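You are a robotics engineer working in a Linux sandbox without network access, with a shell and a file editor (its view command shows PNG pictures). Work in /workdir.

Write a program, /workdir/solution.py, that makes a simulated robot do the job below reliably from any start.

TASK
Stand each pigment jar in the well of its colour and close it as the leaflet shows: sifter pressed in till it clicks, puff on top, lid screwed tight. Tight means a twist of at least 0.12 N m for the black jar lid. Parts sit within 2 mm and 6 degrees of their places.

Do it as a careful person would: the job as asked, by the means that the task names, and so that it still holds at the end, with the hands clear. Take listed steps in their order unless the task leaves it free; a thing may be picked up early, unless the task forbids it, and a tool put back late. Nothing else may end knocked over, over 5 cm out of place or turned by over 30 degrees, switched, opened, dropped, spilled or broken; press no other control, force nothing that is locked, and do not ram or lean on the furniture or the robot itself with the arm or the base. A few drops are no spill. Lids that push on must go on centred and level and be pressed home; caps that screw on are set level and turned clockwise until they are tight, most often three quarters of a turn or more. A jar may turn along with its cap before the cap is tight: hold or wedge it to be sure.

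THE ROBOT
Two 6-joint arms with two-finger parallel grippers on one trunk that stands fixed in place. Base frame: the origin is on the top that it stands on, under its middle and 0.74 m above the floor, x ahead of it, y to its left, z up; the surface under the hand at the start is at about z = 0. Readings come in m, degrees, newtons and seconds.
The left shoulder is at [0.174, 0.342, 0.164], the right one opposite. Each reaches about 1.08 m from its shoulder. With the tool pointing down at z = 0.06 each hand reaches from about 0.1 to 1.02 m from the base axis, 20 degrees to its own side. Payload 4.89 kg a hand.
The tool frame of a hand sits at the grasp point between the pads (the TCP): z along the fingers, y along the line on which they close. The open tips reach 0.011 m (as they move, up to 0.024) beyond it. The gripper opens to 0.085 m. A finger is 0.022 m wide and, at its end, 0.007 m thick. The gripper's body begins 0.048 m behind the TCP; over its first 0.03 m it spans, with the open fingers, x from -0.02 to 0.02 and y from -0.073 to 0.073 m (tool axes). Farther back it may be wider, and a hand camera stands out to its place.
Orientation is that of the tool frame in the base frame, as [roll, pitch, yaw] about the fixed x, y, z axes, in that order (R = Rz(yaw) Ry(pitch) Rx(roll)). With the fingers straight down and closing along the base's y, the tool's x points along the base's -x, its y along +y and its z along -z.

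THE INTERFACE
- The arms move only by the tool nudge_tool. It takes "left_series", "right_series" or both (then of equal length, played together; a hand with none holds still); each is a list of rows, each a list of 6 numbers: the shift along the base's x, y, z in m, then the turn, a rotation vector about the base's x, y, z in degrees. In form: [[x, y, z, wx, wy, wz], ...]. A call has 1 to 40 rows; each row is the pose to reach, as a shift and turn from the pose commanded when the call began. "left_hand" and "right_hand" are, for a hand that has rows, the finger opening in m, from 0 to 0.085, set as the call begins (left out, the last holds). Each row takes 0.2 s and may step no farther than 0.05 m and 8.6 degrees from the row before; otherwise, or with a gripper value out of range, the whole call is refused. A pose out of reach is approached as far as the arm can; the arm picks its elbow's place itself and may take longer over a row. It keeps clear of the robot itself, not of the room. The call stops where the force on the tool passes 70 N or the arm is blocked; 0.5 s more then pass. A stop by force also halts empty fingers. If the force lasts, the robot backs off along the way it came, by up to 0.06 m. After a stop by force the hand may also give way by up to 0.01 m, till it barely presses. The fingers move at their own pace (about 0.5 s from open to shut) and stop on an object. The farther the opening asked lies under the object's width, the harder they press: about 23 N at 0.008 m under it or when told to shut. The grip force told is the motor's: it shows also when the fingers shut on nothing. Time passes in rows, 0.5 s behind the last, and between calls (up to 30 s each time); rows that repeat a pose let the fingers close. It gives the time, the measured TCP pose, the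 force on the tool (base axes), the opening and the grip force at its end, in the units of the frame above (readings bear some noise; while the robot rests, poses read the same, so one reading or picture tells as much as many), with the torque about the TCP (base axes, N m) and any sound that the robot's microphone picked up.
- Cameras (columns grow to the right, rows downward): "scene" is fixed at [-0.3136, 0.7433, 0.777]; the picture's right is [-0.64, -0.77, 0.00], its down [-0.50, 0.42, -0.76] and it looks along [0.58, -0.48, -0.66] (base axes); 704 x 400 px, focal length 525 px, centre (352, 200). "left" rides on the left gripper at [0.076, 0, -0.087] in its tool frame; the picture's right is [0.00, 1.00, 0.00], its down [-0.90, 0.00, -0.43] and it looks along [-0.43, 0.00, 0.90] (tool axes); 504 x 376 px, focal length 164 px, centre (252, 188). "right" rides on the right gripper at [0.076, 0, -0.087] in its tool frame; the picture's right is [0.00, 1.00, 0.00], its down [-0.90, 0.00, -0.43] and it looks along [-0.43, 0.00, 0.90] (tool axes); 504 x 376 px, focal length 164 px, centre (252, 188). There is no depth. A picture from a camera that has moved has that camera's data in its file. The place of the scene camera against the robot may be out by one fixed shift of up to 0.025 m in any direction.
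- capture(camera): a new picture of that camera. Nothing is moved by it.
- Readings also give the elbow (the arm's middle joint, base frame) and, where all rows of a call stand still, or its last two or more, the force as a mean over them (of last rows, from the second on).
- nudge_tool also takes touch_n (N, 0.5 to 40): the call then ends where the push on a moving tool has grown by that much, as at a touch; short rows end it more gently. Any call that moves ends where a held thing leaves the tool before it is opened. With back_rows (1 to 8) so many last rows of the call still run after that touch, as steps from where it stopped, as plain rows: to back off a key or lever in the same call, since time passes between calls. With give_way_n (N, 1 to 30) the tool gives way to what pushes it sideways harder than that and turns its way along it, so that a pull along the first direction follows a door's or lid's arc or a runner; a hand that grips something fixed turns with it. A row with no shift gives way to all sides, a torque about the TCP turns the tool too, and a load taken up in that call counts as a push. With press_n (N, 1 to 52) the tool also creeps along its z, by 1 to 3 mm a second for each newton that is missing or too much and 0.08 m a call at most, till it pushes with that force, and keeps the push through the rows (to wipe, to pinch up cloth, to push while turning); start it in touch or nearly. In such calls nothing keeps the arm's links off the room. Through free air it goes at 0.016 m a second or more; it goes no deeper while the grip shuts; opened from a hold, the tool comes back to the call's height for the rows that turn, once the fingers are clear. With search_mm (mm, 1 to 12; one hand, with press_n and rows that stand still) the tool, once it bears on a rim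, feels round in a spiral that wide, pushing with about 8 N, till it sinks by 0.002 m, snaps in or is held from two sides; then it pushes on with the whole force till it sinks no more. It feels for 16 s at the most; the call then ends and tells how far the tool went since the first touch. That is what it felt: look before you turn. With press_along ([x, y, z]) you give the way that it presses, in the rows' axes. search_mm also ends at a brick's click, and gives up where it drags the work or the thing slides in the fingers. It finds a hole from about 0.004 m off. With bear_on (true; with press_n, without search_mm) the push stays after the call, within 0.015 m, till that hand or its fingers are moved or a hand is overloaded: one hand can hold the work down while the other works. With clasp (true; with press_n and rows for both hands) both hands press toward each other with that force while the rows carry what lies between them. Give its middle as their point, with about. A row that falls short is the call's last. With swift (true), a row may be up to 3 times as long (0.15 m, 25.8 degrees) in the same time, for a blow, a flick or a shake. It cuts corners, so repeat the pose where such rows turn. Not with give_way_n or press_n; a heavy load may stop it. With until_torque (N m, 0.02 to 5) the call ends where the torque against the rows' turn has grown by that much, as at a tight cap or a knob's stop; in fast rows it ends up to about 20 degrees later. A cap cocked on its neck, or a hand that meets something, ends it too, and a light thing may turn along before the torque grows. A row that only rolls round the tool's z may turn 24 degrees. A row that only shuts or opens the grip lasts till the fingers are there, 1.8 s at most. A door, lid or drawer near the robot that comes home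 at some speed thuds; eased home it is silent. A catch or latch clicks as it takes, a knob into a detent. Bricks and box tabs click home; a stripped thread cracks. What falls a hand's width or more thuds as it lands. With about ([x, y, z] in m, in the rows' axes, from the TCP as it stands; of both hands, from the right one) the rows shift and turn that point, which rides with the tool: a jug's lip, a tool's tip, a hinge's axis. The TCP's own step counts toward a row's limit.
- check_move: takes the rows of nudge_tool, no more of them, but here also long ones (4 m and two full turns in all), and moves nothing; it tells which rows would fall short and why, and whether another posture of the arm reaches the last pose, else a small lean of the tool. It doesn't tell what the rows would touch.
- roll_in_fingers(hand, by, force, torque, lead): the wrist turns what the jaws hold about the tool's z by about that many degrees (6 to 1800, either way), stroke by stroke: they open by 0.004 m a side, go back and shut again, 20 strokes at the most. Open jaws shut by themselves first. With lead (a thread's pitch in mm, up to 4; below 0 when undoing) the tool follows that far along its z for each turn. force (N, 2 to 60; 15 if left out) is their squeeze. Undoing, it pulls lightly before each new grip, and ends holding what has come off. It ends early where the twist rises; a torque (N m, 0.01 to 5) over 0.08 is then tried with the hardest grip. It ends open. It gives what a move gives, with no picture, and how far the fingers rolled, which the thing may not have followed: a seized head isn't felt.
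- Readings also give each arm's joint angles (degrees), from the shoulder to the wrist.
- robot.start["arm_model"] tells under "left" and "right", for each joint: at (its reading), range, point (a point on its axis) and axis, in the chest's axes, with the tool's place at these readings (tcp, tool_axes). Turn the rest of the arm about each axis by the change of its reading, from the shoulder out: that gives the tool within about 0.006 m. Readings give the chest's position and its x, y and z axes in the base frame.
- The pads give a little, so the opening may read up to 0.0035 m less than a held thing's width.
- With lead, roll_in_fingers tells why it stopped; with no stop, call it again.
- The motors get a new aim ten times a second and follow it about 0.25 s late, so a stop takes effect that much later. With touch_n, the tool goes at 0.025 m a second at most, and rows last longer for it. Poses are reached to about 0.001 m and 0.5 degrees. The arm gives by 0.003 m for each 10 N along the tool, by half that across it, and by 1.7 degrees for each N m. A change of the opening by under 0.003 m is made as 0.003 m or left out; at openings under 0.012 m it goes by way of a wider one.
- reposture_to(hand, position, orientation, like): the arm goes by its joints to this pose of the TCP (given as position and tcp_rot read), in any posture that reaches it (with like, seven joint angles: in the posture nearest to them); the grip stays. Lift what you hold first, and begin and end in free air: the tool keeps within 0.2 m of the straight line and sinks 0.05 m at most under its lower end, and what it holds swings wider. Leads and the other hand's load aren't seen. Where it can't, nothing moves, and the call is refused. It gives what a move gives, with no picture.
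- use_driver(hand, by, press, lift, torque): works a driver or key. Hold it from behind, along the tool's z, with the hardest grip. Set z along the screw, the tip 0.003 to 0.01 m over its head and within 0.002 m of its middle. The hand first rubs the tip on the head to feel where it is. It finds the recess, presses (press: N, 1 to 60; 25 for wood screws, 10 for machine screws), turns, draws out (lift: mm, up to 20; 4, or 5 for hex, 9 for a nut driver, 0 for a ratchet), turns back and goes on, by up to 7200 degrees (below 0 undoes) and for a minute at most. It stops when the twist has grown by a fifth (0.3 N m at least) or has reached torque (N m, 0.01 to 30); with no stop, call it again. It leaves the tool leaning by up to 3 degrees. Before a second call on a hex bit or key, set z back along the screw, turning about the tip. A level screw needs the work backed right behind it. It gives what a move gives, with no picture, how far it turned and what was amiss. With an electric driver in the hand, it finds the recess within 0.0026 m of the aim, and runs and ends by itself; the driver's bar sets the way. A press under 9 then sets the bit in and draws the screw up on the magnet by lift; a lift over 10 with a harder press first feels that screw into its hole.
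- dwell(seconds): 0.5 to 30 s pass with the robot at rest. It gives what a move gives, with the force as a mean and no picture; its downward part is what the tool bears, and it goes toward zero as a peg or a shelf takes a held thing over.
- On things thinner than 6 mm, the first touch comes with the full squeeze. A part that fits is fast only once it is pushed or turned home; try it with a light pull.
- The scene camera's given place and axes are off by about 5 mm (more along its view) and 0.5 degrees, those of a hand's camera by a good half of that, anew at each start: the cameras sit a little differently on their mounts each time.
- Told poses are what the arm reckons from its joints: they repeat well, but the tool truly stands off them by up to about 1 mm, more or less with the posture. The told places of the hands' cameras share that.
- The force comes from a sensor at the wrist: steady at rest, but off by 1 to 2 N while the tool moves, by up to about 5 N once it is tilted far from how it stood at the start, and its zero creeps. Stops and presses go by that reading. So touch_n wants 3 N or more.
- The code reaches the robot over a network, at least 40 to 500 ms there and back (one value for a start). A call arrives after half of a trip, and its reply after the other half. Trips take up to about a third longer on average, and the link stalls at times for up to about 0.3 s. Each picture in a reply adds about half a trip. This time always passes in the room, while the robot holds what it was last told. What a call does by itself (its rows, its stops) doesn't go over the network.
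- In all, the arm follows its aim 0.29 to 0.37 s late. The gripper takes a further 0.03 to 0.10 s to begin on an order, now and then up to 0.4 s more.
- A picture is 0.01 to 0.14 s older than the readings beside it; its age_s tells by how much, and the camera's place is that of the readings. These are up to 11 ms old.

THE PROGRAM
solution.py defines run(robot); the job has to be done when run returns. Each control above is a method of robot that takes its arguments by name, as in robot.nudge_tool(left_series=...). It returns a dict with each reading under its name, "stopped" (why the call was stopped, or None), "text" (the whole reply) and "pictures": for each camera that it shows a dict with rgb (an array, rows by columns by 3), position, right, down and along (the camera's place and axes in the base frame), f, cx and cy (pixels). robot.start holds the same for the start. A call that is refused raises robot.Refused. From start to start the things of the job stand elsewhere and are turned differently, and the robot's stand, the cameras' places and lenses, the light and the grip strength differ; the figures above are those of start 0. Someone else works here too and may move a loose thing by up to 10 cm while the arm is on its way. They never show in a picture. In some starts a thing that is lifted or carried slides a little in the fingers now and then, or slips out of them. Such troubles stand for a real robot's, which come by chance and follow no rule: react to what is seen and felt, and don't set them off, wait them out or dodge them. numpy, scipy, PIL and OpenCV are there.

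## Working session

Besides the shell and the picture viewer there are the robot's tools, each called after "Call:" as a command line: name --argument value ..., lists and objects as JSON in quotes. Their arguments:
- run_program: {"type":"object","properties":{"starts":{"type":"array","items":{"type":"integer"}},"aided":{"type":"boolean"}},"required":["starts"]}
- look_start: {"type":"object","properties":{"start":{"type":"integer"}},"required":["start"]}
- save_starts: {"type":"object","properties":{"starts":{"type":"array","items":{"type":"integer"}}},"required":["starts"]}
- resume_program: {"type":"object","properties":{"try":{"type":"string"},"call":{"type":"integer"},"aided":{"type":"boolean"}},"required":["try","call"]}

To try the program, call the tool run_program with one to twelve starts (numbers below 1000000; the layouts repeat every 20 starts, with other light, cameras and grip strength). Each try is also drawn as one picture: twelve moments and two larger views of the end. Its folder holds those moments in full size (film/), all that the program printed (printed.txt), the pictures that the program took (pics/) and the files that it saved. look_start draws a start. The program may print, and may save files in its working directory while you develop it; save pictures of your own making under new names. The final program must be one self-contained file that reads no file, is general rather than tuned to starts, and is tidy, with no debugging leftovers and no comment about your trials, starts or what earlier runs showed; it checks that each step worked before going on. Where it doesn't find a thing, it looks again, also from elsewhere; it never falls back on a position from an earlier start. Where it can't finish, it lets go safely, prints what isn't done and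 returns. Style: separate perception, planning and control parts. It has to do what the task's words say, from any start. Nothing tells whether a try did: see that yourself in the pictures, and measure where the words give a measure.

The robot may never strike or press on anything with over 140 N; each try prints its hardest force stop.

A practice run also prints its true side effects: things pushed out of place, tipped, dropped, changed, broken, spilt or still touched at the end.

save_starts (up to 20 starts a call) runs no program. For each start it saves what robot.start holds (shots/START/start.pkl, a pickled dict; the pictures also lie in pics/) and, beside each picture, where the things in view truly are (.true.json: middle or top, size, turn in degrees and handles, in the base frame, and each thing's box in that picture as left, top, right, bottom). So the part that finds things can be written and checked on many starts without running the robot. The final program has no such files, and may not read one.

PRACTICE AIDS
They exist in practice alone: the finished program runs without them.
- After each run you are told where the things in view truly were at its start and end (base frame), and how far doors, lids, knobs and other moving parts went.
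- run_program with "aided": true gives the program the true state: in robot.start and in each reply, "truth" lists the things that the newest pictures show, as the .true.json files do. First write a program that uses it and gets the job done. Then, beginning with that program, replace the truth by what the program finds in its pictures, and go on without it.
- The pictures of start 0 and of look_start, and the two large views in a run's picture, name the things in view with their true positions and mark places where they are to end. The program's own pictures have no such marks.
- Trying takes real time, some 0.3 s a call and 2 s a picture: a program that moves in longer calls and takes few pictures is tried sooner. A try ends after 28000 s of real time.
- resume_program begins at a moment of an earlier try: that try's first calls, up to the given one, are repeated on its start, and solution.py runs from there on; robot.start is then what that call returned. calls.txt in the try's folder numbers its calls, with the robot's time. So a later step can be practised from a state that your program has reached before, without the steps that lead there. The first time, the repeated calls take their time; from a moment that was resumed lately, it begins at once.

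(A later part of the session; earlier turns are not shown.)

View /tmp/m.png

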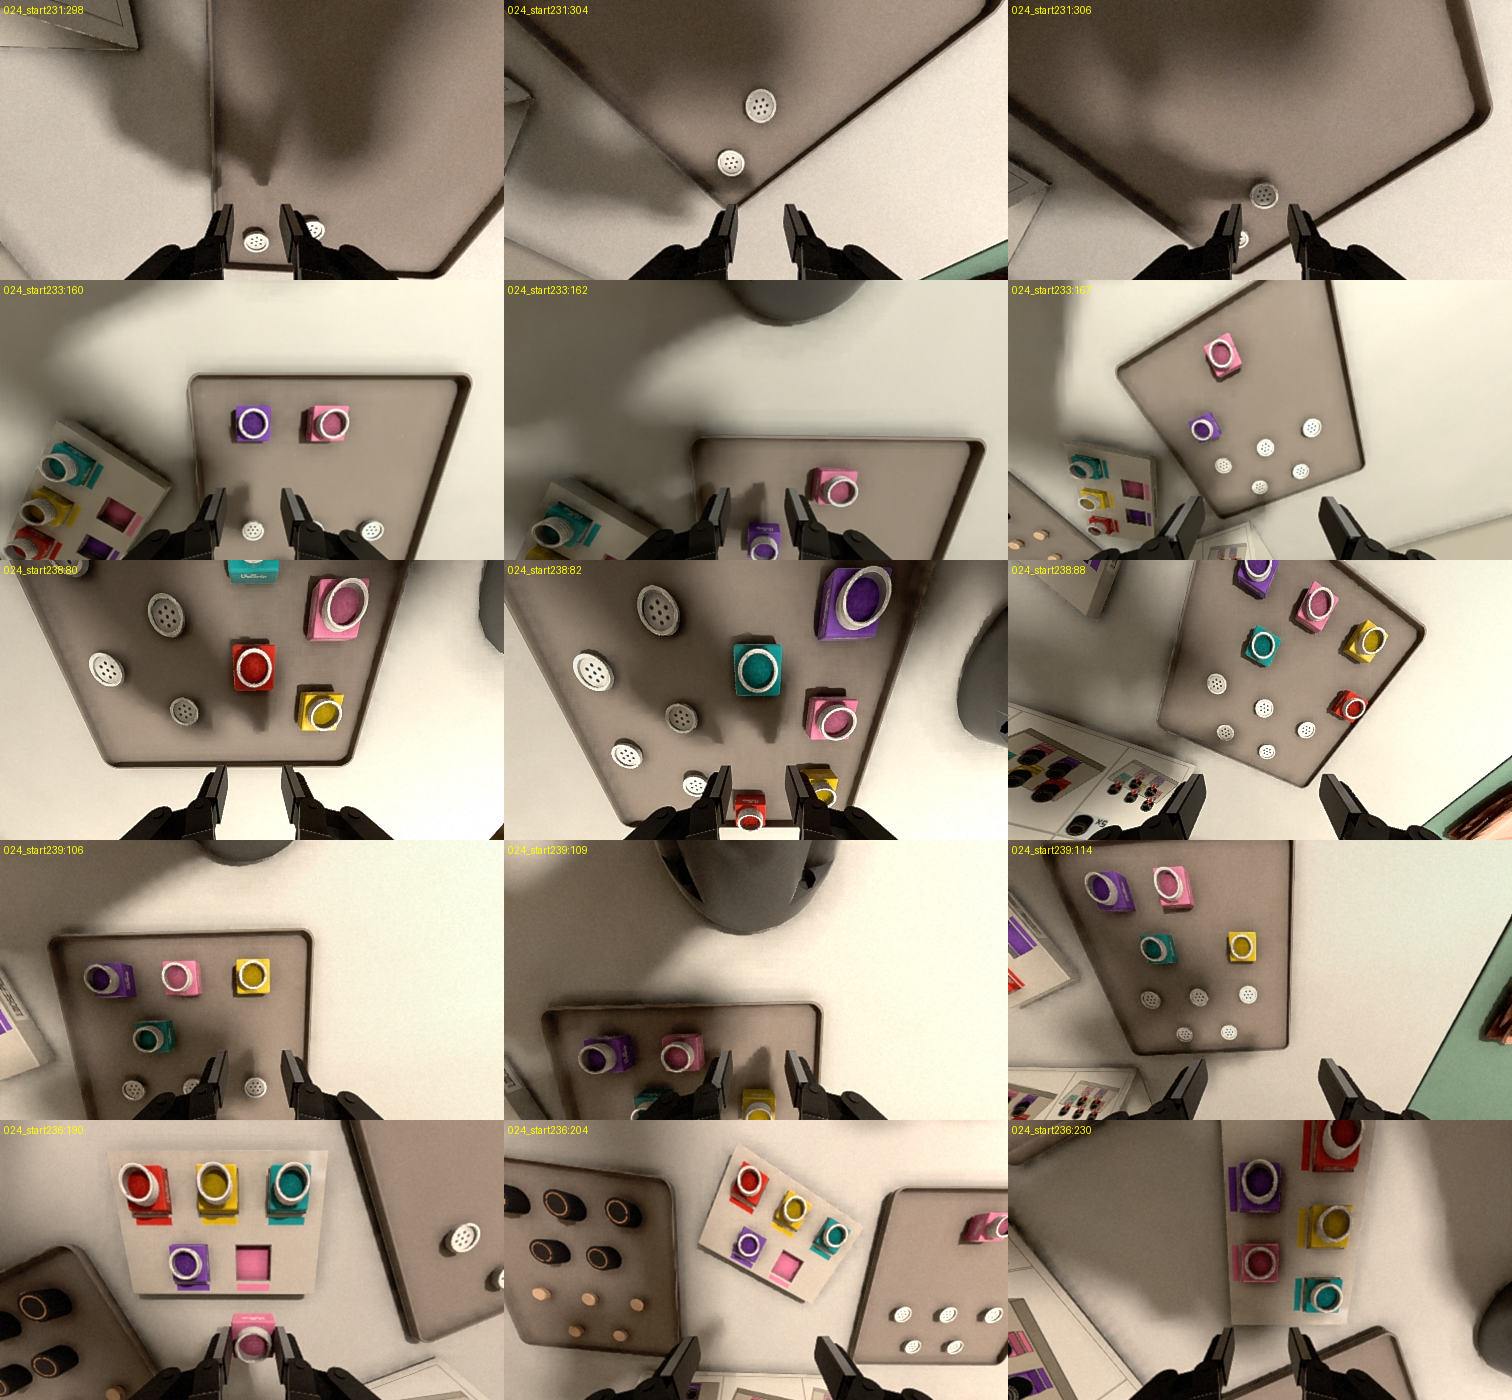

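```bash
cd /workdir; md5sum solution.py keep/solution_023.py runs/024_start239/solution.py; grep -nE "open\(|pickle|truth|\.save|imwrite|time\.sleep" solution.py
```

```text
43227212e77caa01f63154e174eacb43  solution.py
43227212e77caa01f63154e174eacb43  keep/solution_023.py
43227212e77caa01f63154e174eacb43  runs/024_start239/solution.py
```

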